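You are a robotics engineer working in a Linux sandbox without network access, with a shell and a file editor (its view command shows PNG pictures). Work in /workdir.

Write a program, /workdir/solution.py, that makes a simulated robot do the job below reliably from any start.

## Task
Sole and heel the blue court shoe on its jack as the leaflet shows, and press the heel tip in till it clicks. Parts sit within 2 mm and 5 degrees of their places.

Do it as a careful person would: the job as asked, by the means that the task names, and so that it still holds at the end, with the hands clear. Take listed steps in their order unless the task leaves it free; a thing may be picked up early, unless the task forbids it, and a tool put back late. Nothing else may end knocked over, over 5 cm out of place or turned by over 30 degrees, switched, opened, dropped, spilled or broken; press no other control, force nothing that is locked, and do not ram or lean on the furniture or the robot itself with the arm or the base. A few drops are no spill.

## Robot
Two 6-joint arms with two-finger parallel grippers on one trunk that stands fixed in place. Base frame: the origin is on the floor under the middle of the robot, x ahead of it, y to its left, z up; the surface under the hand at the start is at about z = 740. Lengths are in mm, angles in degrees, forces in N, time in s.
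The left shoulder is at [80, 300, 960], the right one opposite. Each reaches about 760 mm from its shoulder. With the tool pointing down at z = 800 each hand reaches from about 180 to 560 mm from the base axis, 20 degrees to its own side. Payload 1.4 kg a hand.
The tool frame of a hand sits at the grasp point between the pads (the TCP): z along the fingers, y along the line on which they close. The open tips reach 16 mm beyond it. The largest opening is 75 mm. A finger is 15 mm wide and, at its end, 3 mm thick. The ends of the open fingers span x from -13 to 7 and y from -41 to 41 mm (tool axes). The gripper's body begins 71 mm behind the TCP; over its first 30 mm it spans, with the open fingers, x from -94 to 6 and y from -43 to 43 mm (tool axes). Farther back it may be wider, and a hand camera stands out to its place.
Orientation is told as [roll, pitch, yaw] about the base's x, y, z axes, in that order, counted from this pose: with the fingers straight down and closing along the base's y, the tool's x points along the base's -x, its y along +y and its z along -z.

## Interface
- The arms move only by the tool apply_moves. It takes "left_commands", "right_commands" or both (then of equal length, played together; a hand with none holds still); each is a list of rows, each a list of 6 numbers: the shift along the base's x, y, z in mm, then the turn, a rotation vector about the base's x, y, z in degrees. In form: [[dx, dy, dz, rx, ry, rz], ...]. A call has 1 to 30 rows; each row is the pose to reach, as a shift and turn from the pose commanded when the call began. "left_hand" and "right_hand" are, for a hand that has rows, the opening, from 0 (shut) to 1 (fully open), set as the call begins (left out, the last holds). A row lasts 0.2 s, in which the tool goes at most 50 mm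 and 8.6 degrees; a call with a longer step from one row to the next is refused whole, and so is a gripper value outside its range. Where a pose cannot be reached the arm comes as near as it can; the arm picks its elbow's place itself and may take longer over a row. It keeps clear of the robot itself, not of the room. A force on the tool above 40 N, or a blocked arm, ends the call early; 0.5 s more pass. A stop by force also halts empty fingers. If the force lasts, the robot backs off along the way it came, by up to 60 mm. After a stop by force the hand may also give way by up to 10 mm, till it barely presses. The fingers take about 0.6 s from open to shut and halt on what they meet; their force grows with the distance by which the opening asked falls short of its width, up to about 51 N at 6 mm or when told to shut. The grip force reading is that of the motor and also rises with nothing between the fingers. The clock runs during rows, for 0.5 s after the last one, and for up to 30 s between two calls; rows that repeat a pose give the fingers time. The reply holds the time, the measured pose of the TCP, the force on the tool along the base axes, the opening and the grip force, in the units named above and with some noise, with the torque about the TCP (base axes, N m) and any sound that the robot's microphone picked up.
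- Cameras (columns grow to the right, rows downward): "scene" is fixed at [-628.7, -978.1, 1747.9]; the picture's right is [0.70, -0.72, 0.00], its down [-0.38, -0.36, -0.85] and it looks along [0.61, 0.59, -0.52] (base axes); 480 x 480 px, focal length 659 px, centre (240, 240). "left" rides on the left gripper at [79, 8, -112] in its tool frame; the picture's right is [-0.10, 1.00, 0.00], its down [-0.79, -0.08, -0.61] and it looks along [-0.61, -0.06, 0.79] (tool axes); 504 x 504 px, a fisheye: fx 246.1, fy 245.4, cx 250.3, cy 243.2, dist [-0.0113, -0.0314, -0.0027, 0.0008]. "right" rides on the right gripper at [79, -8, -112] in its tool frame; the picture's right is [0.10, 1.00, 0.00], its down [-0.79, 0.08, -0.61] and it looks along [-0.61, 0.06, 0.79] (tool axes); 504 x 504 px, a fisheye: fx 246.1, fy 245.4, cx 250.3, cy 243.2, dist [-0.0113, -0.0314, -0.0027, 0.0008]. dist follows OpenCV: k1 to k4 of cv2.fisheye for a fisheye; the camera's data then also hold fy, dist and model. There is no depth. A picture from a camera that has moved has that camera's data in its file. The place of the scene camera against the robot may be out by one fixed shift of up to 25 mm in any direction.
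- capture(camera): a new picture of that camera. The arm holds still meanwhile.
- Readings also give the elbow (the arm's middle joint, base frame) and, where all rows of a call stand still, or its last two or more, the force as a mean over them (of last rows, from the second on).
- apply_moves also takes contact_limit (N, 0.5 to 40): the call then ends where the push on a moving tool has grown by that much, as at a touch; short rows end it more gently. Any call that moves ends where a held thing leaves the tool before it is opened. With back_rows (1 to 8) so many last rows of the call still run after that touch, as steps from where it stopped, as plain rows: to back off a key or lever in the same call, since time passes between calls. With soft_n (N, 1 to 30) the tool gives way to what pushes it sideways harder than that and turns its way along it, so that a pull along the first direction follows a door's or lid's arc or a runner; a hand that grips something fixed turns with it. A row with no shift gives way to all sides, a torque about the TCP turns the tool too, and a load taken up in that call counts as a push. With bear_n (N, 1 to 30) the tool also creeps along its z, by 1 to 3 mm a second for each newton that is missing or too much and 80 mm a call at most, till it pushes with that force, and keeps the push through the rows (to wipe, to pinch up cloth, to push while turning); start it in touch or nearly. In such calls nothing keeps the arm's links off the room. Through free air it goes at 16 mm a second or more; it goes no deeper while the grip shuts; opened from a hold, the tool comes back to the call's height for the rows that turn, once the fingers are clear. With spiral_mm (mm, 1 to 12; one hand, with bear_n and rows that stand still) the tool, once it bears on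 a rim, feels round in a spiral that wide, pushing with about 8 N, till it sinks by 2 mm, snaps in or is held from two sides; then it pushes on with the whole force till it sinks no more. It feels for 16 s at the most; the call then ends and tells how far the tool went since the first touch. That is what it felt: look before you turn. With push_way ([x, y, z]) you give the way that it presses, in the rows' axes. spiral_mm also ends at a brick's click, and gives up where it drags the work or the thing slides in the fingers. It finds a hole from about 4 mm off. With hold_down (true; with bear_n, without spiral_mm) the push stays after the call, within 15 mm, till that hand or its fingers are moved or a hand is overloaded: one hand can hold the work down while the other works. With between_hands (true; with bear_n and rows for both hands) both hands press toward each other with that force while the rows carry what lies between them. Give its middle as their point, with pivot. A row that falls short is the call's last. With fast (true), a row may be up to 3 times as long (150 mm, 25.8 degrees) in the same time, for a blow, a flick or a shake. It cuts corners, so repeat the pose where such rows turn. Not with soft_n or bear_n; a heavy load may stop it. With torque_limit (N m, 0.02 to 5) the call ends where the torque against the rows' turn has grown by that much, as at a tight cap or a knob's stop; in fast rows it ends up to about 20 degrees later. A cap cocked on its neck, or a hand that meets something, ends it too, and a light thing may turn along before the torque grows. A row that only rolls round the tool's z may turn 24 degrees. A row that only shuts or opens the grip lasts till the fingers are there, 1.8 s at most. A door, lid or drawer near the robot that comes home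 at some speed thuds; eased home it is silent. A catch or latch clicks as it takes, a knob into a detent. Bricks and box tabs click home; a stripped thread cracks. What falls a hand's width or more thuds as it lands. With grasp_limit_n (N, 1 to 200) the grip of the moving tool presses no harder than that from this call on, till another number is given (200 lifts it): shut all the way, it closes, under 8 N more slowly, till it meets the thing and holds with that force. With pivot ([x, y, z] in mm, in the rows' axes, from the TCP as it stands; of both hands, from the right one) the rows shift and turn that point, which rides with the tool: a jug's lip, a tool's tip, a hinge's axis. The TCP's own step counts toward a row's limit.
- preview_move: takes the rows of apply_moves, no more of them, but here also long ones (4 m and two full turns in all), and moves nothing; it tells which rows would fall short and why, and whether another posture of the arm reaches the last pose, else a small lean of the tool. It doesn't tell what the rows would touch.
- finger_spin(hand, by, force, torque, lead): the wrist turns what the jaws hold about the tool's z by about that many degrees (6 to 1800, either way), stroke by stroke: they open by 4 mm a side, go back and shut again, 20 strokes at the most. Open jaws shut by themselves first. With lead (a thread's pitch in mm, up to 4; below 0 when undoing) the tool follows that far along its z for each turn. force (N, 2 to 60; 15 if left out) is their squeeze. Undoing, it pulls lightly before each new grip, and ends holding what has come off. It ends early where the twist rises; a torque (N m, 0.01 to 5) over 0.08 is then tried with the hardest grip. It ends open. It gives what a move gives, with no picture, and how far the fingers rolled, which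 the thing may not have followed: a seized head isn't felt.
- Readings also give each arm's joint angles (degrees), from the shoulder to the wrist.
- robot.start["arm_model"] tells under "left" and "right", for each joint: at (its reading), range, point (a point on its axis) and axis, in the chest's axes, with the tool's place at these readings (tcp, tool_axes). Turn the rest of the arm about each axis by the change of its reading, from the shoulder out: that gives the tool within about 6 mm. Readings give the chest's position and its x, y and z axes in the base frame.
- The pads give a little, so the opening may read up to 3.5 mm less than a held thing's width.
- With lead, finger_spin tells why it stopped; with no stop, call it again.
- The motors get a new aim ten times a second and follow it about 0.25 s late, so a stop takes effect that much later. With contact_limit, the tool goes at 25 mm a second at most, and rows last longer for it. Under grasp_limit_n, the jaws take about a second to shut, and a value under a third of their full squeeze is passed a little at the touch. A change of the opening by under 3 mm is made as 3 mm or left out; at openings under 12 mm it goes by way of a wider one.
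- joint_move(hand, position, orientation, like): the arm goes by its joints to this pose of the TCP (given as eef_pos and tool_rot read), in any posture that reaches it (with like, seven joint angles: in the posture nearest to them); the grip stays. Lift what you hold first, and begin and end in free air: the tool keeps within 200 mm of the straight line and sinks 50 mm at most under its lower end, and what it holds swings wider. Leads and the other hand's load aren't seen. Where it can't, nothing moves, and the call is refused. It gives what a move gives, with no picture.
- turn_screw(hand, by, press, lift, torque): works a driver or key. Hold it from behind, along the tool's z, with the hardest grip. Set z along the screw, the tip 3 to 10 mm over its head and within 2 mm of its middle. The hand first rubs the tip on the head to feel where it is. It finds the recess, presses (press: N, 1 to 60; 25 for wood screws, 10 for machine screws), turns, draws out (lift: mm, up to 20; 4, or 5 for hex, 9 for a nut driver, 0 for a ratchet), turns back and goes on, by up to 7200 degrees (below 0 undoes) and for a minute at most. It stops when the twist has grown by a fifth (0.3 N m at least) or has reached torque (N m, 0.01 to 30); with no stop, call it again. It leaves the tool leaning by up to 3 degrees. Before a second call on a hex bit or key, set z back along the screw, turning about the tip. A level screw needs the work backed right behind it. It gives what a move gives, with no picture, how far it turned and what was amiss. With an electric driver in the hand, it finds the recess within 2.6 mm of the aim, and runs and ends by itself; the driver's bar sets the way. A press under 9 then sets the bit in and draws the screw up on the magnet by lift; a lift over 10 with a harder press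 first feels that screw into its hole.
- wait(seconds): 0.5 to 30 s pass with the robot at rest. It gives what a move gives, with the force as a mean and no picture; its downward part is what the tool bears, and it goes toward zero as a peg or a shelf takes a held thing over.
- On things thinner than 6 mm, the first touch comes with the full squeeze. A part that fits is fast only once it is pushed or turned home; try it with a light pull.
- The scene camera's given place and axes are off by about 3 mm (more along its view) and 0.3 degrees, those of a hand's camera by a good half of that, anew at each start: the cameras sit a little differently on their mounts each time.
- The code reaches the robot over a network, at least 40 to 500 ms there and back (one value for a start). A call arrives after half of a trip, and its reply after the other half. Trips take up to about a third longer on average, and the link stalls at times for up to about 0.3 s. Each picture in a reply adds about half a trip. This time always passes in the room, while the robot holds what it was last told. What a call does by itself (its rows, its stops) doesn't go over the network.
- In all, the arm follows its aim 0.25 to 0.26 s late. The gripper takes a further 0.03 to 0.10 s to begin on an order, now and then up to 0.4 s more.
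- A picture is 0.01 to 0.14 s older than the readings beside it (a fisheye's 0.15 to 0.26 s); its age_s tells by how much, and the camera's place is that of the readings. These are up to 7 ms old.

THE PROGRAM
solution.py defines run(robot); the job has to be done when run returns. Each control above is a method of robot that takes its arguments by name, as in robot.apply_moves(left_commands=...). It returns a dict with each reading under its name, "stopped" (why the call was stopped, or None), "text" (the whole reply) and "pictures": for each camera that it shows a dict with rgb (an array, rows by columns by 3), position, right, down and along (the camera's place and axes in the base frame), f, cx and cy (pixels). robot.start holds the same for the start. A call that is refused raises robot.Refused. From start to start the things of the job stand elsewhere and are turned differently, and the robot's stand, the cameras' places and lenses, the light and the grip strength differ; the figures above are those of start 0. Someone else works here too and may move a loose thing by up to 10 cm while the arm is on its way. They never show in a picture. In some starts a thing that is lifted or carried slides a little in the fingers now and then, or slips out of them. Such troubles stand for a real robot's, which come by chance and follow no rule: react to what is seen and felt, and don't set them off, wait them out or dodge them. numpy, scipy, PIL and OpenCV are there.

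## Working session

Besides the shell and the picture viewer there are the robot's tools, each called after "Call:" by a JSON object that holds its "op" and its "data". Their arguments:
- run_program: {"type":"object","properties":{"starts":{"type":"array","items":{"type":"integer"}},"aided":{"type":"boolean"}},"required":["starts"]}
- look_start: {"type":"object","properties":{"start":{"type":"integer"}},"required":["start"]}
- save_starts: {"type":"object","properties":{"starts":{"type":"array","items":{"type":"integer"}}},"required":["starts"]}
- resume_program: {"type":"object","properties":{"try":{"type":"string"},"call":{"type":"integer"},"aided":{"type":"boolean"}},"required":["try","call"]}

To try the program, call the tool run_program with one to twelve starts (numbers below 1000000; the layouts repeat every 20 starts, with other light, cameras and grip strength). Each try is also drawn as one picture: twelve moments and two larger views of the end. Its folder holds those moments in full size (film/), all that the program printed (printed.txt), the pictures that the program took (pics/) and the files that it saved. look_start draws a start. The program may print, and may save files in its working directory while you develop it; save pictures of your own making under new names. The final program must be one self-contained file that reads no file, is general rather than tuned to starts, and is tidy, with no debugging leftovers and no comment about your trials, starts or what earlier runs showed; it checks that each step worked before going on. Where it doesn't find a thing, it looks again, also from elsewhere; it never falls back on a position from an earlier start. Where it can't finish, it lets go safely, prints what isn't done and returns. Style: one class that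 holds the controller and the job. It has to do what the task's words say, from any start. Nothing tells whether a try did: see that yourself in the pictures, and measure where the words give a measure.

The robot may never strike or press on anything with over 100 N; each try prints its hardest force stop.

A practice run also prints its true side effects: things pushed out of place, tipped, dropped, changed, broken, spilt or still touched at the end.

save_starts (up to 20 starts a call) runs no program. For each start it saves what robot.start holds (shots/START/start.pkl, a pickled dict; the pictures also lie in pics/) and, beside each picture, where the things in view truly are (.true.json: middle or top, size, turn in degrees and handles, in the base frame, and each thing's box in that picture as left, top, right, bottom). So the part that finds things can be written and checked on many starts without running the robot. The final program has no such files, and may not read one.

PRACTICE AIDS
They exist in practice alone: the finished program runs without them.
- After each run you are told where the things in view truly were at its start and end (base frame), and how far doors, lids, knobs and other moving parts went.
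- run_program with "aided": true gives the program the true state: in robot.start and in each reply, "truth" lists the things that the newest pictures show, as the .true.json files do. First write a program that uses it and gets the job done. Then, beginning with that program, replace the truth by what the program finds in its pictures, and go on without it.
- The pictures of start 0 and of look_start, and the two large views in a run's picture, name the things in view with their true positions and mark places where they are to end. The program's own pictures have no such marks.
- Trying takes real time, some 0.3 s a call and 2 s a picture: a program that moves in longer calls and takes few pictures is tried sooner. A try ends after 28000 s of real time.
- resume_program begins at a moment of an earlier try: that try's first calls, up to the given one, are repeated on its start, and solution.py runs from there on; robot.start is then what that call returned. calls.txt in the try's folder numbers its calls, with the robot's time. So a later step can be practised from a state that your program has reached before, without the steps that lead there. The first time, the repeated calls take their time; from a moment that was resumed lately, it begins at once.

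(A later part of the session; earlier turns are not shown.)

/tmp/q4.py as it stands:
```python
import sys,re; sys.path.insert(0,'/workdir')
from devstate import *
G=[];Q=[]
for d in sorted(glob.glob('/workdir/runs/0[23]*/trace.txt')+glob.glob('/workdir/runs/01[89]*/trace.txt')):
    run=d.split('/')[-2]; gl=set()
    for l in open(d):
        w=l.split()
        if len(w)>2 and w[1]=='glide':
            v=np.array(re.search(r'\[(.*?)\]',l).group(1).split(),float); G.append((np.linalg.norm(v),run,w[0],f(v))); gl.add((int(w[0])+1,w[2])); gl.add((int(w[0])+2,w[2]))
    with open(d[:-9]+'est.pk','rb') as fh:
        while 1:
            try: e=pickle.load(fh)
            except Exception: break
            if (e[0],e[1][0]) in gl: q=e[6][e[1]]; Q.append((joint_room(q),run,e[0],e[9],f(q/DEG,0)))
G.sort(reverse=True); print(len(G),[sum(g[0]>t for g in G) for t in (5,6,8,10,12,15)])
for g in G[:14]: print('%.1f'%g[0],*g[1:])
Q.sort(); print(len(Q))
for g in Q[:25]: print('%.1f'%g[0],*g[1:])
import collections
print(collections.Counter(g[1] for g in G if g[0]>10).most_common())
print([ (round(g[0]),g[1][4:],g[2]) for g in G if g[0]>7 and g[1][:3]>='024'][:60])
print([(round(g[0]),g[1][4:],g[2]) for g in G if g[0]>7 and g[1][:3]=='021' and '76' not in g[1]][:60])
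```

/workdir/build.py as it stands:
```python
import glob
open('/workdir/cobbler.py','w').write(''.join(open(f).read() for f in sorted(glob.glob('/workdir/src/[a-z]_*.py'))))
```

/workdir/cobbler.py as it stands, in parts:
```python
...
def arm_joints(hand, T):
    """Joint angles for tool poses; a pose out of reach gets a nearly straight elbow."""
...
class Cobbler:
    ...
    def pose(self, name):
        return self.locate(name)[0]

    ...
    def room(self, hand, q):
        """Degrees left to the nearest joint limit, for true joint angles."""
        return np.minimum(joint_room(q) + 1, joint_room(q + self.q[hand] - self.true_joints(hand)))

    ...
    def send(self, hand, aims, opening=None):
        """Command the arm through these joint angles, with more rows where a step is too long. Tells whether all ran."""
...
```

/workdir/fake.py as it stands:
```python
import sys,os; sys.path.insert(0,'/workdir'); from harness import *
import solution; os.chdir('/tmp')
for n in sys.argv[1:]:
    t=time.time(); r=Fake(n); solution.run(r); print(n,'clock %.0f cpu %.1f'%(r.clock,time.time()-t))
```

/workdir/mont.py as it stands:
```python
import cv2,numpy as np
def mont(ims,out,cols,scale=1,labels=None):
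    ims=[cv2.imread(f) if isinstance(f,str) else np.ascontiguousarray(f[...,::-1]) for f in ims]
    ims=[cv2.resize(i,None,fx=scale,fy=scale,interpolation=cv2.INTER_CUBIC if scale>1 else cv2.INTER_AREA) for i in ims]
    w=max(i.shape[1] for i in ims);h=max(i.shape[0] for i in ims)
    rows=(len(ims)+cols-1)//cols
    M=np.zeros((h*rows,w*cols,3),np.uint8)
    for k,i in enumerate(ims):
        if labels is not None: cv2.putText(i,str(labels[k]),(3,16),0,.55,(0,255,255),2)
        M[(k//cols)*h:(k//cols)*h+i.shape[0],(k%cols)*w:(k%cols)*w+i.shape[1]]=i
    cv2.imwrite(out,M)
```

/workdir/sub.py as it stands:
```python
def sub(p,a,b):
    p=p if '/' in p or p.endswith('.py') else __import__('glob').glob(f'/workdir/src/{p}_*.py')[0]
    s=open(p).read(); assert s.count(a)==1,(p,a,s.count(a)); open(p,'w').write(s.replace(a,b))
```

```bash
cd /workdir; cat >> /tmp/q4.py <<'E'
print([(round(g[0],1),g[1][4:],g[2]) for g in G if g[0]>7 and g[1] not in('025_start215','021_start77','021_start76','018_start56')][:40])
E
timeout 550 python3 /tmp/q4.py | tail -1; python3 - <<'E'
from sub import sub
sub('e_b','''        """Hop back and come in on a pose so that every joint arrives moving, and learn by how much it misses."""
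''','''        """Hop back and come in on a pose so that every joint arrives moving, and learn by how much it misses."""
        if self.room(hand, arm_joints(hand, goal)) < -5:
            raise RuntimeError('the %s hand cannot reach so far' % hand)
''')
sub('e_b','''        if not self.send(hand, np.array(aims) + self.bias[hand]):
            raise''','''        if not self.send(hand, np.array(aims) + self.bias[hand]) or np.linalg.norm((self.pose(hand) - goal)[:3, 3]) > 15:
            self.adrift.add(hand)
            raise''')
E
python3 build.py; diff cobbler.py /tmp/solution_030.py; timeout 300 python3 fake.py 3 | tail -3
```

```text
[(np.float64(10.2), 'start138', '166'), (np.float64(9.6), 'start79', '265'), (np.float64(9.5), 'start206', '139'), (np.float64(9.1), 'start106', '276'), (np.float64(9.1), 'start538', '171'), (np.float64(9.0), 'start106', '289'), (np.float64(8.8), 'start71', '270'), (np.float64(8.7), 'start503', '92'), (np.float64(8.6), 'start106', '72'), (np.float64(8.5), 'start67', '326'), (np.float64(8.5), 'start66', '298'), (np.float64(8.0), 'start58', '176'), (np.float64(7.9), 'start66', '311'), (np.float64(7.9), 'start58', '76'), (np.float64(7.9), 'start66', '76'), (np.float64(7.9), 'start67', '226'), (np.float64(7.6), 'start73', '253'), (np.float64(7.6), 'start538', '431'), (np.float64(7.6), 'start44', '289'), (np.float64(7.5), 'start538', '349'), (np.float64(7.5), 'start43', '50'), (np.float64(7.4), 'start51', '246'), (np.float64(7.3), 'start66', '75'), (np.float64(7.3), 'start68', '242'), (np.float64(7.3), 'start106', '279'), (np.float64(7.2), 'start503', '110'), (np.float64(7.2), 'start503', '112')]
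1208,1209d1207
<         if self.room(hand, arm_joints(hand, goal)) < -5:
<             raise RuntimeError('the %s hand cannot reach so far' % hand)
1214,1215c1212
<         if not self.send(hand, np.array(aims) + self.bias[hand]) or np.linalg.norm((self.pose(hand) - goal)[:3, 3]) > 15:
<             self.adrift.add(hand)
---
>         if not self.send(hand, np.array(aims) + self.bias[hand]):
Stopping: the shoe is not to be seen.
Not done: shank, cork, sole, tread, heel, plate, tip.
3 clock 61 cpu 22.2
```

```bash
cd /workdir; cp cobbler.py solution.py; cp cobbler.py /tmp/solution_032.py; rm -rf /tmp/src_032; cp -r src /tmp/src_032; md5sum solution.py
```

```text
23791e3ab52f52491ff7526f19062a77  solution.py
```

Call:
{"op": "run_program", "data": {"starts": [558,546,541,545,548,549,550,554,555,557,542,544]}}

```text
start 558: the program ran to its end; ended at 832 s after 454 calls; force stops 0; side effects: none; picture: runs/032_start558/film.png
truly, at the start (base frame, mm): steel shank middle [554.0, 200.0, 779.0], turned -178.0 degrees; leather sole middle [517.0, 120.0, 782.0], turned -178.0 degrees; cork filler middle [448.0, -134.0, 759.0], turned -178.0 degrees; rubber tread middle [578.0, -130.0, 760.0], turned -178.0 degrees; block heel middle [606.0, -294.0, 756.0], turned 66.0 degrees; heel plate middle [518.0, -220.0, 759.0], turned -178.0 degrees; heel tip middle [446.0, -331.0, 748.0], turned -91.0 degrees; white strap end middle [476.0, -352.0, 746.0], turned -91.0 degrees; black strap end middle [424.0, -414.0, 746.0], turned -90.0 degrees; tagged party shoe middle [490.0, 400.0, 760.0], turned -2.0 degrees; pink shoe box right inner wall middle [298.0, 426.0, 741.0], turned to 0.0 degrees (shut 90.0, open 0.0); white strap middle [564.0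, -354.0, 744.0]; parts board middle [517.0, -172.0, 752.0], turned -88.0 degrees; black strap middle [535.0, -414.0, 743.0]; sole rest middle [516.0, 145.0, 770.0], turned -178.0 degrees; pink shoe box right wall top middle [298.0, 460.0, 741.0], turned to 0.0 degrees (shut 90.0, open 0.0)
truly, at the end (base frame, mm): leather sole middle [526.0, -29.0, 869.0], turned -180.0 degrees; rubber tread middle [452.0, -28.0, 892.0], turned 180.0 degrees; block heel middle [616.0, -30.0, 867.0], turned 180.0 degrees; heel plate middle [617.0, -30.0, 884.0], turned 180.0 degrees; heel tip middle [616.0, -30.0, 884.0], turned -180.0 degrees; pink shoe box right inner wall middle [298.0, 426.0, 741.0], turned to 0.0 degrees (shut 90.0, open 0.0); pink shoe box right wall top middle [298.0, 460.0, 741.0], turned to 0.0 degrees (shut 90.0, open 0.0); black strap end middle [424.0, -414.0, 746.0], turned -90.0 degrees; pink shoe box right outer wall middle [298.0, 495.0, 741.0], turned to 0.0 degrees (shut 90.0, open 0.0); pink shoe box right back ear middle [397.0, 499.0, 741.0], turned to 0.0 degrees (shut 90.0, open 0.0); tagged party shoe middle [490.0, 400.0, 760.0], turned -2.0 degrees; white strap end middle [476.0, -352.0, 746.0], turned -91.0 degrees; black strap middle [535.0, -414.0, 743.0]; pink shoe box right lid wing middle [499.0, 514.0, 741.0], turned to 0.0 degrees (shut 90.0, open 0.0); cork sandal sole middle [535.0, -519.0, 760.0], turned 0.0 degrees; white strap middle [564.0, -354.0, 744.0]
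truly, parts that move: pink shoe box right inner wall turns from 90 (shut) to 0 (open) degrees: 0 at the start, 0 to 0 on the way, 0 at the end; pink shoe box right wall top turns from 90 (shut) to 0 (open) degrees: 0 at the start, 0 to 0 on the way, 0 at the end; pink shoe box right lid wing turns from 90 (shut) to 0 (open) degrees: 0 at the start, 0 to 0 on the way, 0 at the end; pink shoe box right outer wall turns from 90 (shut) to 0 (open) degrees: 0 at the start, 0 to 0 on the way, 0 at the end; pink shoe box right back ear turns from 90 (shut) to 0 (open) degrees: 0 at the start, 0 to 0 on the way, 0 at the end; pink shoe box right front ear turns from 90 (shut) to 0 (open) degrees: -0 at the start, -0 to -0 on the way, -0 at the end
Trying again: the shank is not seen where it was.
The shoe is soled and heeled, and the tip has clicked home.

start 546: the program ran to its end; ended at 857 s after 463 calls; force stops 0; side effects: none; picture: runs/032_start546/film.png
truly, at the start (base frame, mm): steel shank middle [553.0, 273.0, 779.0], turned -176.0 degrees; leather sole middle [520.0, 192.0, 782.0], turned -176.0 degrees; cork filler middle [452.0, -28.0, 759.0], turned 176.0 degrees; rubber tread middle [582.0, -36.0, 760.0], turned 176.0 degrees; block heel middle [463.0, -206.0, 756.0], turned 54.0 degrees; heel plate middle [513.0, -120.0, 759.0], turned 176.0 degrees; heel tip middle [560.0, -213.0, 748.0], turned 70.0 degrees; black strap end middle [424.0, -314.0, 746.0], turned -90.0 degrees; white strap end middle [447.0, -254.0, 746.0], turned -90.0 degrees; black strap middle [535.0, -314.0, 743.0]; sole rest middle [518.0, 217.0, 770.0], turned -176.0 degrees; white strap middle [535.0, -255.0, 744.0]; cork sandal sole middle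 [535.0, -419.0, 760.0], turned 0.0 degrees; tagged party shoe middle [490.0, 500.0, 760.0], turned -2.0 degrees; white strap end middle [623.0, -254.0, 746.0], turned -90.0 degrees; unsoled court shoe middle [525.0, 71.0, 830.0], turned -180.0 degrees
truly, at the end (base frame, mm): leather sole middle [526.0, 71.0, 869.0], turned 180.0 degrees; rubber tread middle [452.0, 73.0, 892.0], turned 180.0 degrees; block heel middle [616.0, 70.0, 867.0], turned 180.0 degrees; heel plate middle [617.0, 69.0, 884.0], turned 180.0 degrees; heel tip middle [616.0, 70.0, 884.0], turned 179.0 degrees; black strap end middle [424.0, -314.0, 746.0], turned -90.0 degrees; pink shoe box right inner wall middle [298.0, 526.0, 741.0], turned to 0.0 degrees (shut 90.0, open 0.0); tagged party shoe middle [490.0, 500.0, 760.0], turned -2.0 degrees; white strap end middle [447.0, -254.0, 746.0], turned -90.0 degrees; cork sandal sole middle [535.0, -419.0, 760.0], turned 0.0 degrees; black strap middle [535.0, -314.0, 743.0]; white strap middle [535.0, -255.0, 744.0]; sole rest middle [519.0, 217.0, 770.0], turned -176.0 degrees; pink shoe box right lid wing middle [499.0, 614.0, 741.0], turned to 0.0 degrees (shut 90.0, open 0.0); black strap end middle [646.0, -314.0, 746.0], turned -90.0 degrees; white strap end middle [623.0, -254.0, 746.0], turned -90.0 degrees
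truly, parts that move: pink shoe box right inner wall turns from 90 (shut) to 0 (open) degrees: 0 at the start, 0 to 0 on the way, 0 at the end; pink shoe box right wall top turns from 90 (shut) to 0 (open) degrees: 0 at the start, 0 to 0 on the way, 0 at the end; pink shoe box right outer wall turns from 90 (shut) to 0 (open) degrees: 0 at the start, 0 to 0 on the way, 0 at the end; pink shoe box right back ear turns from 90 (shut) to 0 (open) degrees: 0 at the start, 0 to 0 on the way, 0 at the end; pink shoe box right lid wing turns from 90 (shut) to 0 (open) degrees: 0 at the start, 0 to 0 on the way, 0 at the end
The shoe is soled and heeled, and the tip has clicked home.

start 541: the program ran to its end; ended at 747 s after 373 calls; force stops 0; side effects: none; picture: runs/032_start541/film.png
truly, at the start (base frame, mm): steel shank middle [412.0, 174.0, 779.0], turned 177.0 degrees; leather sole middle [369.0, 97.0, 782.0], turned 177.0 degrees; cork filler middle [301.0, -170.0, 759.0], turned 175.0 degrees; rubber tread middle [431.0, -180.0, 760.0], turned 175.0 degrees; block heel middle [435.0, -269.0, 764.0], turned 175.0 degrees; heel plate middle [361.0, -263.0, 759.0], turned 175.0 degrees; heel tip middle [248.0, -245.0, 755.0], turned -47.0 degrees; white strap middle [385.0, -355.0, 744.0]; white strap end middle [473.0, -354.0, 746.0], turned -90.0 degrees; parts board middle [366.0, -215.0, 752.0], turned -95.0 degrees; tagged party shoe middle [340.0, 400.0, 760.0], turned -2.0 degrees; white strap end middle [297.0, -354.0, 746.0], turned -90.0 degrees; black strap middle [385.0, -414.0, 743.0]; black strap end middle [496.0, -414.0, 746.0], turned -90.0 degrees; black strap end middle [274.0, -414.0, 746.0], turned -90.0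 degrees; sole rest middle [370.0, 122.0, 770.0], turned 177.0 degrees
truly, at the end (base frame, mm): leather sole middle [376.0, -29.0, 869.0], turned -180.0 degrees; rubber tread middle [302.0, -28.0, 892.0], turned -180.0 degrees; block heel middle [466.0, -30.0, 867.0], turned 180.0 degrees; heel plate middle [467.0, -30.0, 884.0], turned -180.0 degrees; heel tip middle [466.0, -30.0, 884.0], turned -180.0 degrees; tagged party shoe middle [340.0, 400.0, 760.0], turned -2.0 degrees; white strap end middle [297.0, -354.0, 746.0], turned -90.0 degrees; black strap end middle [274.0, -414.0, 746.0], turned -90.0 degrees; black strap middle [385.0, -414.0, 743.0]; white strap middle [385.0, -355.0, 744.0]; cork sandal sole middle [385.0, -519.0, 760.0], turned 0.0 degrees; pink shoe box right lid wing middle [349.0, 514.0, 741.0], turned to 0.0 degrees (shut 90.0, open 0.0); white strap end middle [473.0, -354.0, 746.0], turned -90.0 degrees; black strap end middle [496.0, -414.0, 746.0], turned -90.0 degrees; parts board middle [366.0, -215.0, 752.0], turned -95.0 degrees; pink shoe box lid middle [347.0, 635.0, 741.0], turned to -0.0 degrees (shut 90.0, open 0.0)
truly, parts that move: pink shoe box right lid wing turns from 90 (shut) to 0 (open) degrees: 0 at the start, 0 to 0 on the way, 0 at the end; pink shoe box right back ear turns from 90 (shut) to 0 (open) degrees: 0 at the start, 0 to 0 on the way, 0 at the end; pink shoe box right inner wall turns from 90 (shut) to 0 (open) degrees: 0 at the start, 0 to 0 on the way, 0 at the end; pink shoe box lid turns from 90 (shut) to 0 (open) degrees: -0 at the start, -0 to -0 on the way, -0 at the end; pink shoe box right outer wall turns from 90 (shut) to 0 (open) degrees: 0 at the start, 0 to 0 on the way, 0 at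 the end; pink shoe box right wall top turns from 90 (shut) to 0 (open) degrees: 0 at the start, 0 to 0 on the way, 0 at the end; pink shoe box back wall turns from 90 (shut) to 0 (open) degrees: -0 at the start, -0 to -0 on the way, -0 at the end; pink shoe box tuck flap turns from 90 (shut) to 0 (open) degrees: -0 at the start, -0 to -0 on the way, -0 at the end
Trying again: the heel has left the fingers.
The shoe is soled and heeled, and the tip has clicked home.

start 545: the program ran to its end; ended at 737 s after 394 calls; force stops 0; side effects: none; picture: runs/032_start545/film.png
truly, at the start (base frame, mm): steel shank middle [411.0, 176.0, 779.0], turned 175.0 degrees; leather sole middle [365.0, 101.0, 782.0], turned 175.0 degrees; cork filler middle [297.0, -139.0, 759.0], turned 179.0 degrees; rubber tread middle [427.0, -142.0, 760.0], turned 179.0 degrees; block heel middle [437.0, -231.0, 764.0], turned 179.0 degrees; heel plate middle [362.0, -229.0, 759.0], turned 179.0 degrees; heel tip middle [255.0, -231.0, 756.0], turned 87.0 degrees; white strap middle [385.0, -355.0, 744.0]; white strap end middle [473.0, -354.0, 746.0], turned -90.0 degrees; tagged party shoe middle [340.0, 400.0, 760.0], turned -2.0 degrees; white strap end middle [297.0, -354.0, 746.0], turned -90.0 degrees; black strap middle [385.0, -414.0, 743.0]; parts board middle [364.0, -181.0, 752.0], turned -91.0 degrees; black strap end middle [496.0, -414.0, 746.0], turned -90.0 degrees; black strap end middle [274.0, -414.0, 746.0], turned -90.0 degrees; sole rest middle [367.0, 127.0, 770.0], turned 175.0 degrees
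truly, at the end (base frame, mm): leather sole middle [376.0, -29.0, 869.0], turned -180.0 degrees; rubber tread middle [302.0, -28.0, 892.0], turned -180.0 degrees; block heel middle [466.0, -30.0, 867.0], turned -180.0 degrees; heel plate middle [467.0, -30.0, 884.0], turned -180.0 degrees; heel tip middle [466.0, -30.0, 884.0], turned 180.0 degrees; tagged party shoe middle [340.0, 400.0, 760.0], turned -2.0 degrees; black strap end middle [274.0, -414.0, 746.0], turned -90.0 degrees; white strap end middle [297.0, -354.0, 746.0], turned -90.0 degrees; black strap middle [385.0, -414.0, 743.0]; white strap middle [385.0, -355.0, 744.0]; cork sandal sole middle [385.0, -519.0, 760.0], turned 0.0 degrees; white strap end middle [473.0, -354.0, 746.0], turned -90.0 degrees; black strap end middle [496.0, -414.0, 746.0], turned -90.0 degrees; pink shoe box right inner wall middle [148.0, 426.0, 741.0], turned to 0.0 degrees (shut 90.0, open 0.0); parts board middle [364.0, -181.0, 752.0], turned -91.0 degrees; pattern card middle [614.0, -520.0, 860.0], turned -90.0 degrees
truly, parts that move: pink shoe box right lid wing turns from 90 (shut) to 0 (open) degrees: 0 at the start, 0 to 0 on the way, 0 at the end; pink shoe box lid turns from 90 (shut) to 0 (open) degrees: -0 at the start, -0 to -0 on the way, -0 at the end; pink shoe box tuck flap turns from 90 (shut) to 0 (open) degrees: -0 at the start, -0 to -0 on the way, -0 at the end; pink shoe box right back ear turns from 90 (shut) to 0 (open) degrees: 0 at the start, 0 to 0 on the way, 0 at the end; pink shoe box right inner wall turns from 90 (shut) to 0 (open) degrees: 0 at the start, 0 to 0 on the way, 0 at the end; pink shoe box right outer wall turns from 90 (shut) to 0 (open) degrees: 0 at the start, 0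 to 0 on the way, 0 at the end; pink shoe box right wall top turns from 90 (shut) to 0 (open) degrees: 0 at the start, 0 to 0 on the way, 0 at the end
The shoe is soled and heeled, and the tip has clicked home.

start 548: the program ran to its end; ended at 589 s after 372 calls; force stops 0; side effects: none; picture: runs/032_start548/film.png
truly, at the start (base frame, mm): steel shank middle [448.0, 190.0, 779.0], turned -179.0 degrees; leather sole middle [410.0, 111.0, 782.0], turned -179.0 degrees; cork filler middle [357.0, -148.0, 759.0], turned 180.0 degrees; rubber tread middle [487.0, -148.0, 760.0], turned 180.0 degrees; block heel middle [448.0, -319.0, 756.0], turned 97.0 degrees; heel plate middle [424.0, -236.0, 759.0], turned 180.0 degrees; heel tip middle [362.0, -310.0, 750.0], turned 6.0 degrees; white strap middle [435.0, -355.0, 744.0]; white strap end middle [347.0, -354.0, 746.0], turned -90.0 degrees; tagged party shoe middle [390.0, 400.0, 760.0], turned -2.0 degrees; parts board middle [425.0, -188.0, 752.0], turned -90.0 degrees; black strap middle [435.0, -414.0, 743.0]; white strap end middle [523.0, -354.0, 746.0], turned -90.0 degrees; black strap end middle [324.0, -414.0, 746.0], turned -90.0 degrees; sole rest middle [410.0, 136.0, 770.0], turned -179.0 degrees; cork sandal sole middle [435.0, -519.0, 760.0], turned 0.0 degrees
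truly, at the end (base frame, mm): leather sole middle [425.0, -30.0, 869.0], turned 179.0 degrees; rubber tread middle [352.0, -27.0, 893.0], turned 179.0 degrees; block heel middle [516.0, -32.0, 867.0], turned 179.0 degrees; heel plate middle [516.0, -32.0, 885.0], turned 179.0 degrees; heel tip middle [516.0, -32.0, 884.0], turned 179.0 degrees; black strap end middle [324.0, -414.0, 746.0], turned -90.0 degrees; tagged party shoe middle [390.0, 400.0, 760.0], turned -2.0 degrees; white strap end middle [347.0, -354.0, 746.0], turned -90.0 degrees; pink shoe box right back ear middle [297.0, 499.0, 741.0], turned to 0.0 degrees (shut 90.0, open 0.0); black strap middle [435.0, -414.0, 743.0]; white strap middle [435.0, -355.0, 744.0]; pink shoe box right inner wall middle [198.0, 426.0, 741.0], turned to 0.0 degrees (shut 90.0, open 0.0); pink shoe box right wall top middle [198.0, 460.0, 741.0], turned to 0.0 degrees (shut 90.0, open 0.0); cork sandal sole middle [435.0, -519.0, 760.0], turned 0.0 degrees; pink shoe box right lid wing middle [399.0, 514.0, 741.0], turned to 0.0 degrees (shut 90.0, open 0.0); pink shoe box right outer wall middle [198.0, 495.0, 741.0], turned to 0.0 degrees (shut 90.0, open 0.0)
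truly, parts that move: pink shoe box right back ear turns from 90 (shut) to 0 (open) degrees: 0 at the start, 0 to 0 on the way, 0 at the end; pink shoe box right inner wall turns from 90 (shut) to 0 (open) degrees: 0 at the start, 0 to 0 on the way, 0 at the end; pink shoe box right wall top turns from 90 (shut) to 0 (open) degrees: 0 at the start, 0 to 0 on the way, 0 at the end; pink shoe box right lid wing turns from 90 (shut) to 0 (open) degrees: 0 at the start, 0 to 0 on the way, 0 at the end; pink shoe box right outer wall turns from 90 (shut) to 0 (open) degrees: 0 at the start, 0 to 0 on the way, 0 at the end
Trying again: the tip does not seem to sit right.
The shoe is soled and heeled, and the tip has clicked home.

start 549: the program ran to its end; ended at 590 s after 357 calls; force stops 0; side effects: none; picture: runs/032_start549/film.png
truly, at the start (base frame, mm): steel shank middle [459.0, 324.0, 779.0], turned -178.0 degrees; leather sole middle [423.0, 244.0, 782.0], turned -178.0 degrees; cork filler middle [357.0, 2.0, 759.0], turned -180.0 degrees; rubber tread middle [487.0, 2.0, 760.0], turned -180.0 degrees; block heel middle [367.0, -151.0, 756.0], turned -99.0 degrees; heel plate middle [424.0, -86.0, 759.0], turned -180.0 degrees; heel tip middle [325.0, -61.0, 757.0], turned 8.0 degrees; sole rest middle [422.0, 269.0, 770.0], turned -178.0 degrees; cork sandal sole middle [435.0, -369.0, 760.0], turned 0.0 degrees; black strap middle [435.0, -264.0, 743.0]; black strap end middle [324.0, -264.0, 746.0], turned -90.0 degrees; white strap middle [435.0, -205.0, 744.0]; white strap end middle [347.0, -204.0, 746.0], turned -90.0 degrees; unsoled court shoe middle [425.0, 121.0, 830.0], turned -180.0 degrees; black strap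 end middle [546.0, -264.0, 746.0], turned -90.0 degrees; white strap end middle [523.0, -204.0, 746.0], turned -90.0 degrees
truly, at the end (base frame, mm): leather sole middle [425.0, 121.0, 869.0], turned 180.0 degrees; rubber tread middle [352.0, 123.0, 893.0], turned 180.0 degrees; block heel middle [516.0, 120.0, 867.0], turned 180.0 degrees; heel plate middle [517.0, 119.0, 884.0], turned 179.0 degrees; heel tip middle [516.0, 119.0, 884.0], turned 179.0 degrees; cork sandal sole middle [435.0, -369.0, 760.0], turned 0.0 degrees; black strap end middle [324.0, -264.0, 746.0], turned -90.0 degrees; sole rest middle [422.0, 269.0, 770.0], turned -178.0 degrees; tagged party shoe middle [390.0, 550.0, 760.0], turned -2.0 degrees; black strap middle [435.0, -264.0, 743.0]; white strap end middle [347.0, -204.0, 746.0], turned -90.0 degrees; pink shoe box right inner wall middle [198.0, 576.0, 741.0], turned to 0.0 degrees (shut 90.0, open 0.0); white strap middle [435.0, -205.0, 744.0]; unsoled court shoe middle [425.0, 121.0, 830.0], turned 180.0 degrees; pink shoe box right wall top middle [198.0, 610.0, 741.0], turned to 0.0 degrees (shut 90.0, open 0.0); black strap end middle [546.0, -264.0, 746.0], turned -90.0 degrees
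truly, parts that move: pink shoe box right inner wall turns from 90 (shut) to 0 (open) degrees: 0 at the start, 0 to 0 on the way, 0 at the end; pink shoe box right wall top turns from 90 (shut) to 0 (open) degrees: 0 at the start, 0 to 0 on the way, 0 at the end; pink shoe box right lid wing turns from 90 (shut) to 0 (open) degrees: 0 at the start, 0 to 0 on the way, 0 at the end; pink shoe box right back ear turns from 90 (shut) to 0 (open) degrees: 0 at the start, 0 to 0 on the way, 0 at the end; pink shoe box right outer wall turns from 90 (shut) to 0 (open) degrees: 0 at the start, 0 to 0 on the way, 0 at the end
The shoe is soled and heeled, and the tip has clicked home.

start 550: the program ran to its end; ended at 681 s after 413 calls; force stops 0; side effects: none; picture: runs/032_start550/film.png
truly, at the start (base frame, mm): steel shank middle [397.0, 199.0, 779.0], turned -175.0 degrees; leather sole middle [366.0, 117.0, 782.0], turned -175.0 degrees; cork filler middle [307.0, -148.0, 759.0], turned 180.0 degrees; rubber tread middle [437.0, -148.0, 760.0], turned 180.0 degrees; block heel middle [310.0, -305.0, 756.0], turned -1.0 degrees; heel plate middle [374.0, -236.0, 759.0], turned 180.0 degrees; heel tip middle [323.0, -223.0, 757.0], turned -96.0 degrees; white strap middle [385.0, -355.0, 744.0]; white strap end middle [473.0, -354.0, 746.0], turned -90.0 degrees; tagged party shoe middle [340.0, 400.0, 760.0], turned -2.0 degrees; white strap end middle [297.0, -354.0, 746.0], turned -90.0 degrees; black strap middle [385.0, -414.0, 743.0]; parts board middle [375.0, -188.0, 752.0], turned -90.0 degrees; black strap end middle [496.0, -414.0, 746.0], turned -90.0 degrees; sole rest middle [363.0, 142.0, 770.0], turned -175.0 degrees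; black strap end middle [274.0, -414.0, 746.0], turned -90.0 degrees
truly, at the end (base frame, mm): leather sole middle [376.0, -29.0, 869.0], turned -180.0 degrees; rubber tread middle [301.0, -27.0, 892.0], turned 180.0 degrees; block heel middle [465.0, -30.0, 867.0], turned 180.0 degrees; heel plate middle [467.0, -30.0, 884.0], turned -180.0 degrees; heel tip middle [466.0, -30.0, 884.0], turned -180.0 degrees; tagged party shoe middle [340.0, 400.0, 760.0], turned -2.0 degrees; white strap end middle [297.0, -354.0, 746.0], turned -90.0 degrees; black strap end middle [274.0, -414.0, 746.0], turned -90.0 degrees; black strap middle [385.0, -414.0, 743.0]; white strap middle [385.0, -355.0, 744.0]; cork sandal sole middle [385.0, -519.0, 760.0], turned 0.0 degrees; pink shoe box right lid wing middle [349.0, 514.0, 741.0], turned to 0.0 degrees (shut 90.0, open 0.0); pink shoe box right back ear middle [247.0, 499.0, 741.0], turned to 0.0 degrees (shut 90.0, open 0.0); white strap end middle [473.0, -354.0, 746.0], turned -90.0 degrees; black strap end middle [496.0, -414.0, 746.0], turned -90.0 degrees; parts board middle [375.0, -188.0, 752.0], turned -90.0 degrees
truly, parts that move: pink shoe box right lid wing turns from 90 (shut) to 0 (open) degrees: 0 at the start, 0 to 0 on the way, 0 at the end; pink shoe box right back ear turns from 90 (shut) to 0 (open) degrees: 0 at the start, 0 to 0 on the way, 0 at the end; pink shoe box lid turns from 90 (shut) to 0 (open) degrees: -0 at the start, -0 to -0 on the way, -0 at the end; pink shoe box back wall turns from 90 (shut) to 0 (open) degrees: -0 at the start, -0 to -0 on the way, -0 at the end; pink shoe box right inner wall turns from 90 (shut) to 0 (open) degrees: 0 at the start, 0 to 0 on the way,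 0 at the end; pink shoe box right wall top turns from 90 (shut) to 0 (open) degrees: 0 at the start, 0 to 0 on the way, 0 at the end; pink shoe box right outer wall turns from 90 (shut) to 0 (open) degrees: 0 at the start, 0 to 0 on the way, 0 at the end
Trying again: the shank has left the fingers.
Trying again: the heel has left the fingers.
The shoe is soled and heeled, and the tip has clicked home.

start 554: the program ran to its end; ended at 675 s after 353 calls; force stops 0; side effects: none; picture: runs/032_start554/film.png
truly, at the start (base frame, mm): steel shank middle [443.0, 331.0, 779.0], turned -171.0 degrees; leather sole middle [416.0, 248.0, 782.0], turned -171.0 degrees; cork filler middle [355.0, 21.0, 759.0], turned 178.0 degrees; rubber tread middle [484.0, 16.0, 760.0], turned 178.0 degrees; block heel middle [435.0, -158.0, 756.0], turned 84.0 degrees; heel plate middle [419.0, -70.0, 759.0], turned 178.0 degrees; heel tip middle [360.0, -107.0, 750.0], turned 121.0 degrees; sole rest middle [412.0, 273.0, 770.0], turned -171.0 degrees; cork sandal sole middle [435.0, -369.0, 760.0], turned 0.0 degrees; black strap middle [435.0, -264.0, 743.0]; black strap end middle [324.0, -264.0, 746.0], turned -90.0 degrees; white strap middle [435.0, -205.0, 744.0]; white strap end middle [347.0, -204.0, 746.0], turned -90.0 degrees; unsoled court shoe middle [425.0, 121.0, 830.0], turned -180.0 degrees; black strap end middle [546.0, -264.0, 746.0], turned -90.0 degrees; white strap end middle [523.0, -204.0, 746.0], turned -90.0 degrees
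truly, at the end (base frame, mm): leather sole middle [426.0, 121.0, 869.0], turned -180.0 degrees; rubber tread middle [351.0, 122.0, 892.0], turned -180.0 degrees; block heel middle [516.0, 121.0, 867.0], turned 180.0 degrees; heel plate middle [517.0, 120.0, 884.0], turned 180.0 degrees; heel tip middle [516.0, 121.0, 884.0], turned 179.0 degrees; cork sandal sole middle [435.0, -369.0, 760.0], turned 0.0 degrees; black strap end middle [324.0, -264.0, 746.0], turned -90.0 degrees; sole rest middle [413.0, 272.0, 770.0], turned -171.0 degrees; tagged party shoe middle [390.0, 550.0, 760.0], turned -2.0 degrees; black strap middle [435.0, -264.0, 743.0]; white strap end middle [347.0, -204.0, 746.0], turned -90.0 degrees; white strap middle [435.0, -205.0, 744.0]; unsoled court shoe middle [425.0, 121.0, 830.0], turned -180.0 degrees; black strap end middle [546.0, -264.0, 746.0], turned -90.0 degrees; white strap end middle [523.0, -204.0, 746.0], turned -90.0 degrees; pattern card middle [664.0, -370.0, 860.0], turned -90.0 degrees
truly, parts that move: pink shoe box right back ear turns from 90 (shut) to 0 (open) degrees: 0 at the start, 0 to 0 on the way, 0 at the end; pink shoe box right lid wing turns from 90 (shut) to 0 (open) degrees: 0 at the start, 0 to 0 on the way, 0 at the end; pink shoe box right inner wall turns from 90 (shut) to 0 (open) degrees: 0 at the start, 0 to 0 on the way, 0 at the end; pink shoe box right wall top turns from 90 (shut) to 0 (open) degrees: 0 at the start, 0 to 0 on the way, 0 at the end; pink shoe box right outer wall turns from 90 (shut) to 0 (open) degrees: 0 at the start, 0 to 0 on the way, 0 at the end
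The shoe is soled and heeled, and the tip has clicked home.

start 555: the program ran to its end; ended at 2778 s after 1253 calls; force stops 0; side effects: none; picture: runs/032_start555/film.png
truly, at the start (base frame, mm): steel shank middle [515.0, 323.0, 779.0], turned 180.0 degrees; leather sole middle [475.0, 245.0, 782.0], turned 180.0 degrees; cork filler middle [384.0, 14.0, 759.0], turned -179.0 degrees; rubber tread middle [514.0, 17.0, 760.0], turned -179.0 degrees; block heel middle [528.0, -71.0, 764.0], turned -179.0 degrees; heel plate middle [453.0, -72.0, 759.0], turned -179.0 degrees; heel tip middle [462.0, -154.0, 748.0], turned 99.0 degrees; black strap end middle [374.0, -264.0, 746.0], turned -90.0 degrees; sole rest middle [475.0, 270.0, 770.0], turned -180.0 degrees; white strap end middle [397.0, -204.0, 746.0], turned -90.0 degrees; black strap middle [485.0, -264.0, 743.0]; cork sandal sole middle [485.0, -369.0, 760.0], turned 0.0 degrees; white strap middle [485.0, -205.0, 744.0]; unsoled court shoe middle [475.0, 121.0, 830.0], turned -180.0 degrees; white strap end middle [573.0, -204.0, 746.0], turned -90.0 degrees; black strap end middle [596.0, -264.0, 746.0], turned -90.0 degrees
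truly, at the end (base frame, mm): steel shank middle [515.0, 119.0, 864.0], turned -180.0 degrees; leather sole middle [477.0, 127.0, 874.0], turned 177.0 degrees; cork filler middle [403.0, 121.0, 886.0], turned 180.0 degrees; rubber tread middle [418.0, 150.0, 901.0], turned 166.0 degrees; block heel middle [566.0, 121.0, 868.0], turned -180.0 degrees; heel plate middle [567.0, 121.0, 886.0], turned -179.0 degrees; heel tip middle [566.0, 120.0, 886.0], turned 180.0 degrees; cork sandal sole middle [485.0, -369.0, 760.0], turned 0.0 degrees; black strap end middle [374.0, -264.0, 746.0], turned -90.0 degrees; tagged party shoe middle [440.0, 550.0, 760.0], turned -2.0 degrees; sole rest middle [476.0, 269.0, 770.0], turned 180.0 degrees; black strap middle [485.0, -264.0, 743.0]; white strap end middle [397.0, -204.0, 746.0], turned -90.0 degrees; white strap middle [485.0, -205.0, 744.0]; pink shoe box right back ear middle [347.0, 649.0, 741.0], turned to 0.0 degrees (shut 90.0, open 0.0); unsoled court shoe middle [475.0, 121.0, 830.0], turned -180.0 degrees
truly, parts that move: pink shoe box right inner wall turns from 90 (shut) to 0 (open) degrees: 0 at the start, 0 to 0 on the way, 0 at the end; pink shoe box right wall top turns from 90 (shut) to 0 (open) degrees: 0 at the start, 0 to 0 on the way, 0 at the end; pink shoe box right back ear turns from 90 (shut) to 0 (open) degrees: 0 at the start, 0 to 0 on the way, 0 at the end; pink shoe box right outer wall turns from 90 (shut) to 0 (open) degrees: 0 at the start, 0 to 0 on the way, 0 at the end; pink shoe box right lid wing turns from 90 (shut) to 0 (open) degrees: 0 at the start, 0 to 0 on the way, 0 at the end; pink shoe box tuck flap turns from 90 (shut) to 0 (open) degrees: -0 at the start, -0 to -0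 on the way, -0 at the end; pink shoe box lid turns from 90 (shut) to 0 (open) degrees: -0 at the start, -0 to -0 on the way, -0 at the end; pink shoe box back wall turns from 90 (shut) to 0 (open) degrees: -0 at the start, -0 to -0 on the way, -0 at the end
Trying again: the heel is not seen where it was.
Trying again: the heel is not seen where it was.
Trying again: the left hand cannot reach so far.
Trying again: the heel does not seem to sit right.
Trying again: the plate does not go on.
Trying again: the plate does not go on.
Trying again: the plate does not go on.
Trying again: the tip does not seem to sit right.
Trying again: the tip has clicked but is not seen in its place.
Trying again: the left arm was stopped on its way (stopped in row 8 (left hand): the arm was blocked; the commanded pose is now the measured one).
The tip is nowhere to be seen.
Not done: tip.

start 557: the program ran to its end; ended at 654 s after 410 calls; force stops 0; side effects: none; picture: runs/032_start557/film.png
truly, at the start (base frame, mm): steel shank middle [458.0, 230.0, 779.0], turned 173.0 degrees; leather sole middle [409.0, 157.0, 782.0], turned 173.0 degrees; cork filler middle [357.0, -98.0, 759.0], turned -180.0 degrees; rubber tread middle [487.0, -98.0, 760.0], turned -180.0 degrees; block heel middle [499.0, -186.0, 764.0], turned 180.0 degrees; heel plate middle [424.0, -186.0, 759.0], turned 180.0 degrees; heel tip middle [532.0, -268.0, 748.0], turned -42.0 degrees; white strap middle [435.0, -305.0, 744.0]; white strap end middle [347.0, -304.0, 746.0], turned -90.0 degrees; black strap middle [435.0, -364.0, 743.0]; black strap end middle [324.0, -364.0, 746.0], turned -90.0 degrees; sole rest middle [412.0, 182.0, 770.0], turned 173.0 degrees;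 white strap end middle [523.0, -304.0, 746.0], turned -90.0 degrees; tagged party shoe middle [390.0, 450.0, 760.0], turned -2.0 degrees; black strap end middle [546.0, -364.0, 746.0], turned -90.0 degrees; cork sandal sole middle [435.0, -469.0, 760.0], turned 0.0 degrees
truly, at the end (base frame, mm): leather sole middle [425.0, 21.0, 869.0], turned -180.0 degrees; rubber tread middle [351.0, 22.0, 892.0], turned -180.0 degrees; block heel middle [516.0, 21.0, 867.0], turned -180.0 degrees; heel plate middle [517.0, 21.0, 884.0], turned -180.0 degrees; heel tip middle [516.0, 21.0, 884.0], turned -180.0 degrees; tagged party shoe middle [390.0, 450.0, 760.0], turned -2.0 degrees; black strap end middle [324.0, -364.0, 746.0], turned -90.0 degrees; white strap end middle [347.0, -304.0, 746.0], turned -90.0 degrees; cork sandal sole middle [435.0, -469.0, 760.0], turned 0.0 degrees; black strap middle [435.0, -364.0, 743.0]; white strap middle [435.0, -305.0, 744.0]; pink shoe box right back ear middle [297.0, 549.0, 741.0], turned to 0.0 degrees (shut 90.0, open 0.0); pink shoe box right inner wall middle [198.0, 476.0, 741.0], turned to 0.0 degrees (shut 90.0, open 0.0); pink shoe box right lid wing middle [399.0, 564.0, 741.0], turned to 0.0 degrees (shut 90.0, open 0.0); pink shoe box right wall top middle [198.0, 510.0, 741.0], turned to 0.0 degrees (shut 90.0, open 0.0); white strap end middle [523.0, -304.0, 746.0], turned -90.0 degrees
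truly, parts that move: pink shoe box right inner wall turns from 90 (shut) to 0 (open) degrees: 0 at the start, 0 to 0 on the way, 0 at the end; pink shoe box right back ear turns from 90 (shut) to 0 (open) degrees: 0 at the start, 0 to 0 on the way, 0 at the end; pink shoe box right wall top turns from 90 (shut) to 0 (open) degrees: 0 at the start, 0 to 0 on the way, 0 at the end; pink shoe box right lid wing turns from 90 (shut) to 0 (open) degrees: 0 at the start, 0 to 0 on the way, 0 at the end; pink shoe box right outer wall turns from 90 (shut) to 0 (open) degrees: 0 at the start, 0 to 0 on the way, 0 at the end
The shoe is soled and heeled, and the tip has clicked home.

start 542: the program ran to its end; ended at 818 s after 432 calls; force stops 0; side effects: none; picture: runs/032_start542/film.png
truly, at the start (base frame, mm): steel shank middle [500.0, 305.0, 779.0], turned -177.0 degrees; leather sole middle [464.0, 224.0, 782.0], turned -177.0 degrees; cork filler middle [389.0, -41.0, 759.0], turned 179.0 degrees; rubber tread middle [519.0, -42.0, 760.0], turned 179.0 degrees; block heel middle [571.0, -199.0, 756.0], turned 7.0 degrees; heel plate middle [455.0, -129.0, 759.0], turned 179.0 degrees; heel tip middle [326.0, -113.0, 748.0], turned 78.0 degrees; black strap end middle [374.0, -314.0, 746.0], turned -90.0 degrees; white strap end middle [397.0, -254.0, 746.0], turned -90.0 degrees; sole rest middle [463.0, 250.0, 770.0], turned -177.0 degrees; black strap middle [485.0, -314.0, 743.0]; white strap middle [485.0, -255.0, 744.0]; cork sandal sole middle [485.0, -419.0, 760.0], turned 0.0 degrees; white strap end middle [573.0, -254.0, 746.0], turned -90.0 degrees; tagged party shoe middle [440.0, 500.0, 760.0], turned -2.0 degrees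; black strap end middle [596.0, -314.0, 746.0], turned -90.0 degrees
truly, at the end (base frame, mm): leather sole middle [475.0, 71.0, 869.0], turned -179.0 degrees; rubber tread middle [402.0, 72.0, 892.0], turned -180.0 degrees; block heel middle [566.0, 71.0, 867.0], turned -180.0 degrees; heel plate middle [567.0, 71.0, 884.0], turned -180.0 degrees; heel tip middle [566.0, 71.0, 884.0], turned 180.0 degrees; black strap end middle [374.0, -314.0, 746.0], turned -90.0 degrees; tagged party shoe middle [440.0, 500.0, 760.0], turned -2.0 degrees; cork sandal sole middle [485.0, -419.0, 760.0], turned 0.0 degrees; white strap end middle [397.0, -254.0, 746.0], turned -90.0 degrees; pink shoe box right inner wall middle [248.0, 526.0, 741.0], turned to 0.0 degrees (shut 90.0, open 0.0); black strap middle [485.0, -314.0, 743.0]; sole rest middle [463.0, 249.0, 770.0], turned -177.0 degrees; pink shoe box right wall top middle [248.0, 560.0, 741.0], turned to 0.0 degrees (shut 90.0, open 0.0); pink shoe box right back ear middle [347.0, 599.0, 741.0], turned to 0.0 degrees (shut 90.0, open 0.0); white strap middle [485.0, -255.0, 744.0]; pink shoe box right outer wall middle [248.0, 595.0, 741.0], turned to 0.0 degrees (shut 90.0, open 0.0)
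truly, parts that move: pink shoe box right inner wall turns from 90 (shut) to 0 (open) degrees: 0 at the start, 0 to 0 on the way, 0 at the end; pink shoe box right wall top turns from 90 (shut) to 0 (open) degrees: 0 at the start, 0 to 0 on the way, 0 at the end; pink shoe box right back ear turns from 90 (shut) to 0 (open) degrees: 0 at the start, 0 to 0 on the way, 0 at the end; pink shoe box right outer wall turns from 90 (shut) to 0 (open) degrees: 0 at the start, 0 to 0 on the way, 0 at the end
Trying again: the tread does not seem to sit right.
The shoe is soled and heeled, and the tip has clicked home.

start 544: the program ran to its end; ended at 745 s after 493 calls; force stops 0; side effects: none; picture: runs/032_start544/film.png
truly, at the start (base frame, mm): steel shank middle [542.0, 294.0, 779.0], turned -179.0 degrees; leather sole middle [504.0, 215.0, 782.0], turned -179.0 degrees; cork filler middle [454.0, -49.0, 759.0], turned -179.0 degrees; rubber tread middle [584.0, -47.0, 760.0], turned -179.0 degrees; block heel middle [399.0, -215.0, 756.0], turned -2.0 degrees; heel plate middle [523.0, -136.0, 759.0], turned -179.0 degrees; heel tip middle [557.0, -231.0, 748.0], turned -108.0 degrees; black strap end middle [424.0, -314.0, 746.0], turned -90.0 degrees; white strap end middle [447.0, -254.0, 746.0], turned -90.0 degrees; sole rest middle [504.0, 240.0, 770.0], turned -179.0 degrees; black strap middle [535.0, -314.0, 743.0]; white strap middle [535.0, -255.0, 744.0]; cork sandal sole middle [535.0, -419.0, 760.0], turned 0.0 degrees; tagged party shoe middle [490.0, 500.0, 760.0], turned -2.0 degrees; white strap end middle [623.0, -254.0, 746.0], turned -89.0 degrees; unsoled court shoe middle [525.0, 71.0, 830.0], turned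 -180.0 degrees
truly, at the end (base frame, mm): leather sole middle [525.0, 70.0, 869.0], turned 180.0 degrees; rubber tread middle [452.0, 72.0, 892.0], turned -180.0 degrees; block heel middle [616.0, 70.0, 867.0], turned 180.0 degrees; heel plate middle [617.0, 70.0, 884.0], turned 180.0 degrees; heel tip middle [616.0, 70.0, 884.0], turned 179.0 degrees; black strap end middle [424.0, -314.0, 746.0], turned -90.0 degrees; tagged party shoe middle [490.0, 500.0, 760.0], turned -2.0 degrees; white strap end middle [447.0, -254.0, 746.0], turned -90.0 degrees; cork sandal sole middle [535.0, -419.0, 760.0], turned 0.0 degrees; sole rest middle [504.0, 240.0, 770.0], turned -179.0 degrees; black strap middle [535.0, -314.0, 743.0]; white strap middle [535.0, -255.0, 744.0]; pink shoe box right lid wing middle [499.0, 614.0, 741.0], turned to 0.0 degrees (shut 90.0, open 0.0); black strap end middle [646.0, -314.0, 746.0], turned -90.0 degrees; white strap end middle [623.0, -254.0, 746.0], turned -89.0 degrees; unsoled court shoe middle [525.0, 71.0, 830.0], turned 180.0 degrees
truly, parts that move: pink shoe box right inner wall turns from 90 (shut) to 0 (open) degrees: 0 at the start, 0 to 0 on the way, 0 at the end; pink shoe box right wall top turns from 90 (shut) to 0 (open) degrees: 0 at the start, 0 to 0 on the way, 0 at the end; pink shoe box right outer wall turns from 90 (shut) to 0 (open) degrees: 0 at the start, 0 to 0 on the way, 0 at the end; pink shoe box right back ear turns from 90 (shut) to 0 (open) degrees: 0 at the start, 0 to 0 on the way, 0 at the end; pink shoe box right lid wing turns from 90 (shut) to 0 (open) degrees: 0 at the start, 0 to 0 on the way, 0 at the end; pink shoe box right front ear turns from 90 (shut) to 0 (open) degrees: -0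 at the start, -0 to -0 on the way, -0 at the end
Trying again: the tread does not seem to sit right.
The shoe is soled and heeled, and the tip has clicked home.
```

```bash
cd /workdir && md5sum solution.py /tmp/solution_032.py && python3 /tmp/hid.py 032; ls runs | tail -15; ls runs/032_start555
```

```text
23791e3ab52f52491ff7526f19062a77  solution.py
23791e3ab52f52491ff7526f19062a77  /tmp/solution_032.py
031_start532
031_start533
031_start538
032_start541
032_start542
032_start544
032_start545
032_start546
032_start548
032_start549
032_start550
032_start554
032_start555
032_start557
032_start558
calls.txt
film
film.png
pics
printed.txt
solution.py
```

```bash
cd /workdir && cat runs/032_start555/printed.txt | head -80; wc -l runs/032_start555/calls.txt; wc -l solution.py
```

```text
Trying again: the heel is not seen where it was.
Trying again: the heel is not seen where it was.
Trying again: the left hand cannot reach so far.
Trying again: the heel does not seem to sit right.
Trying again: the plate does not go on.
Trying again: the plate does not go on.
Trying again: the plate does not go on.
Trying again: the tip does not seem to sit right.
Trying again: the tip has clicked but is not seen in its place.
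Trying again: the left arm was stopped on its way (stopped in row 8 (left hand): the arm was blocked; the commanded pose is now the measured one).
The tip is nowhere to be seen.
Not done: tip.
1253 runs/032_start555/calls.txt
1905 solution.py
```

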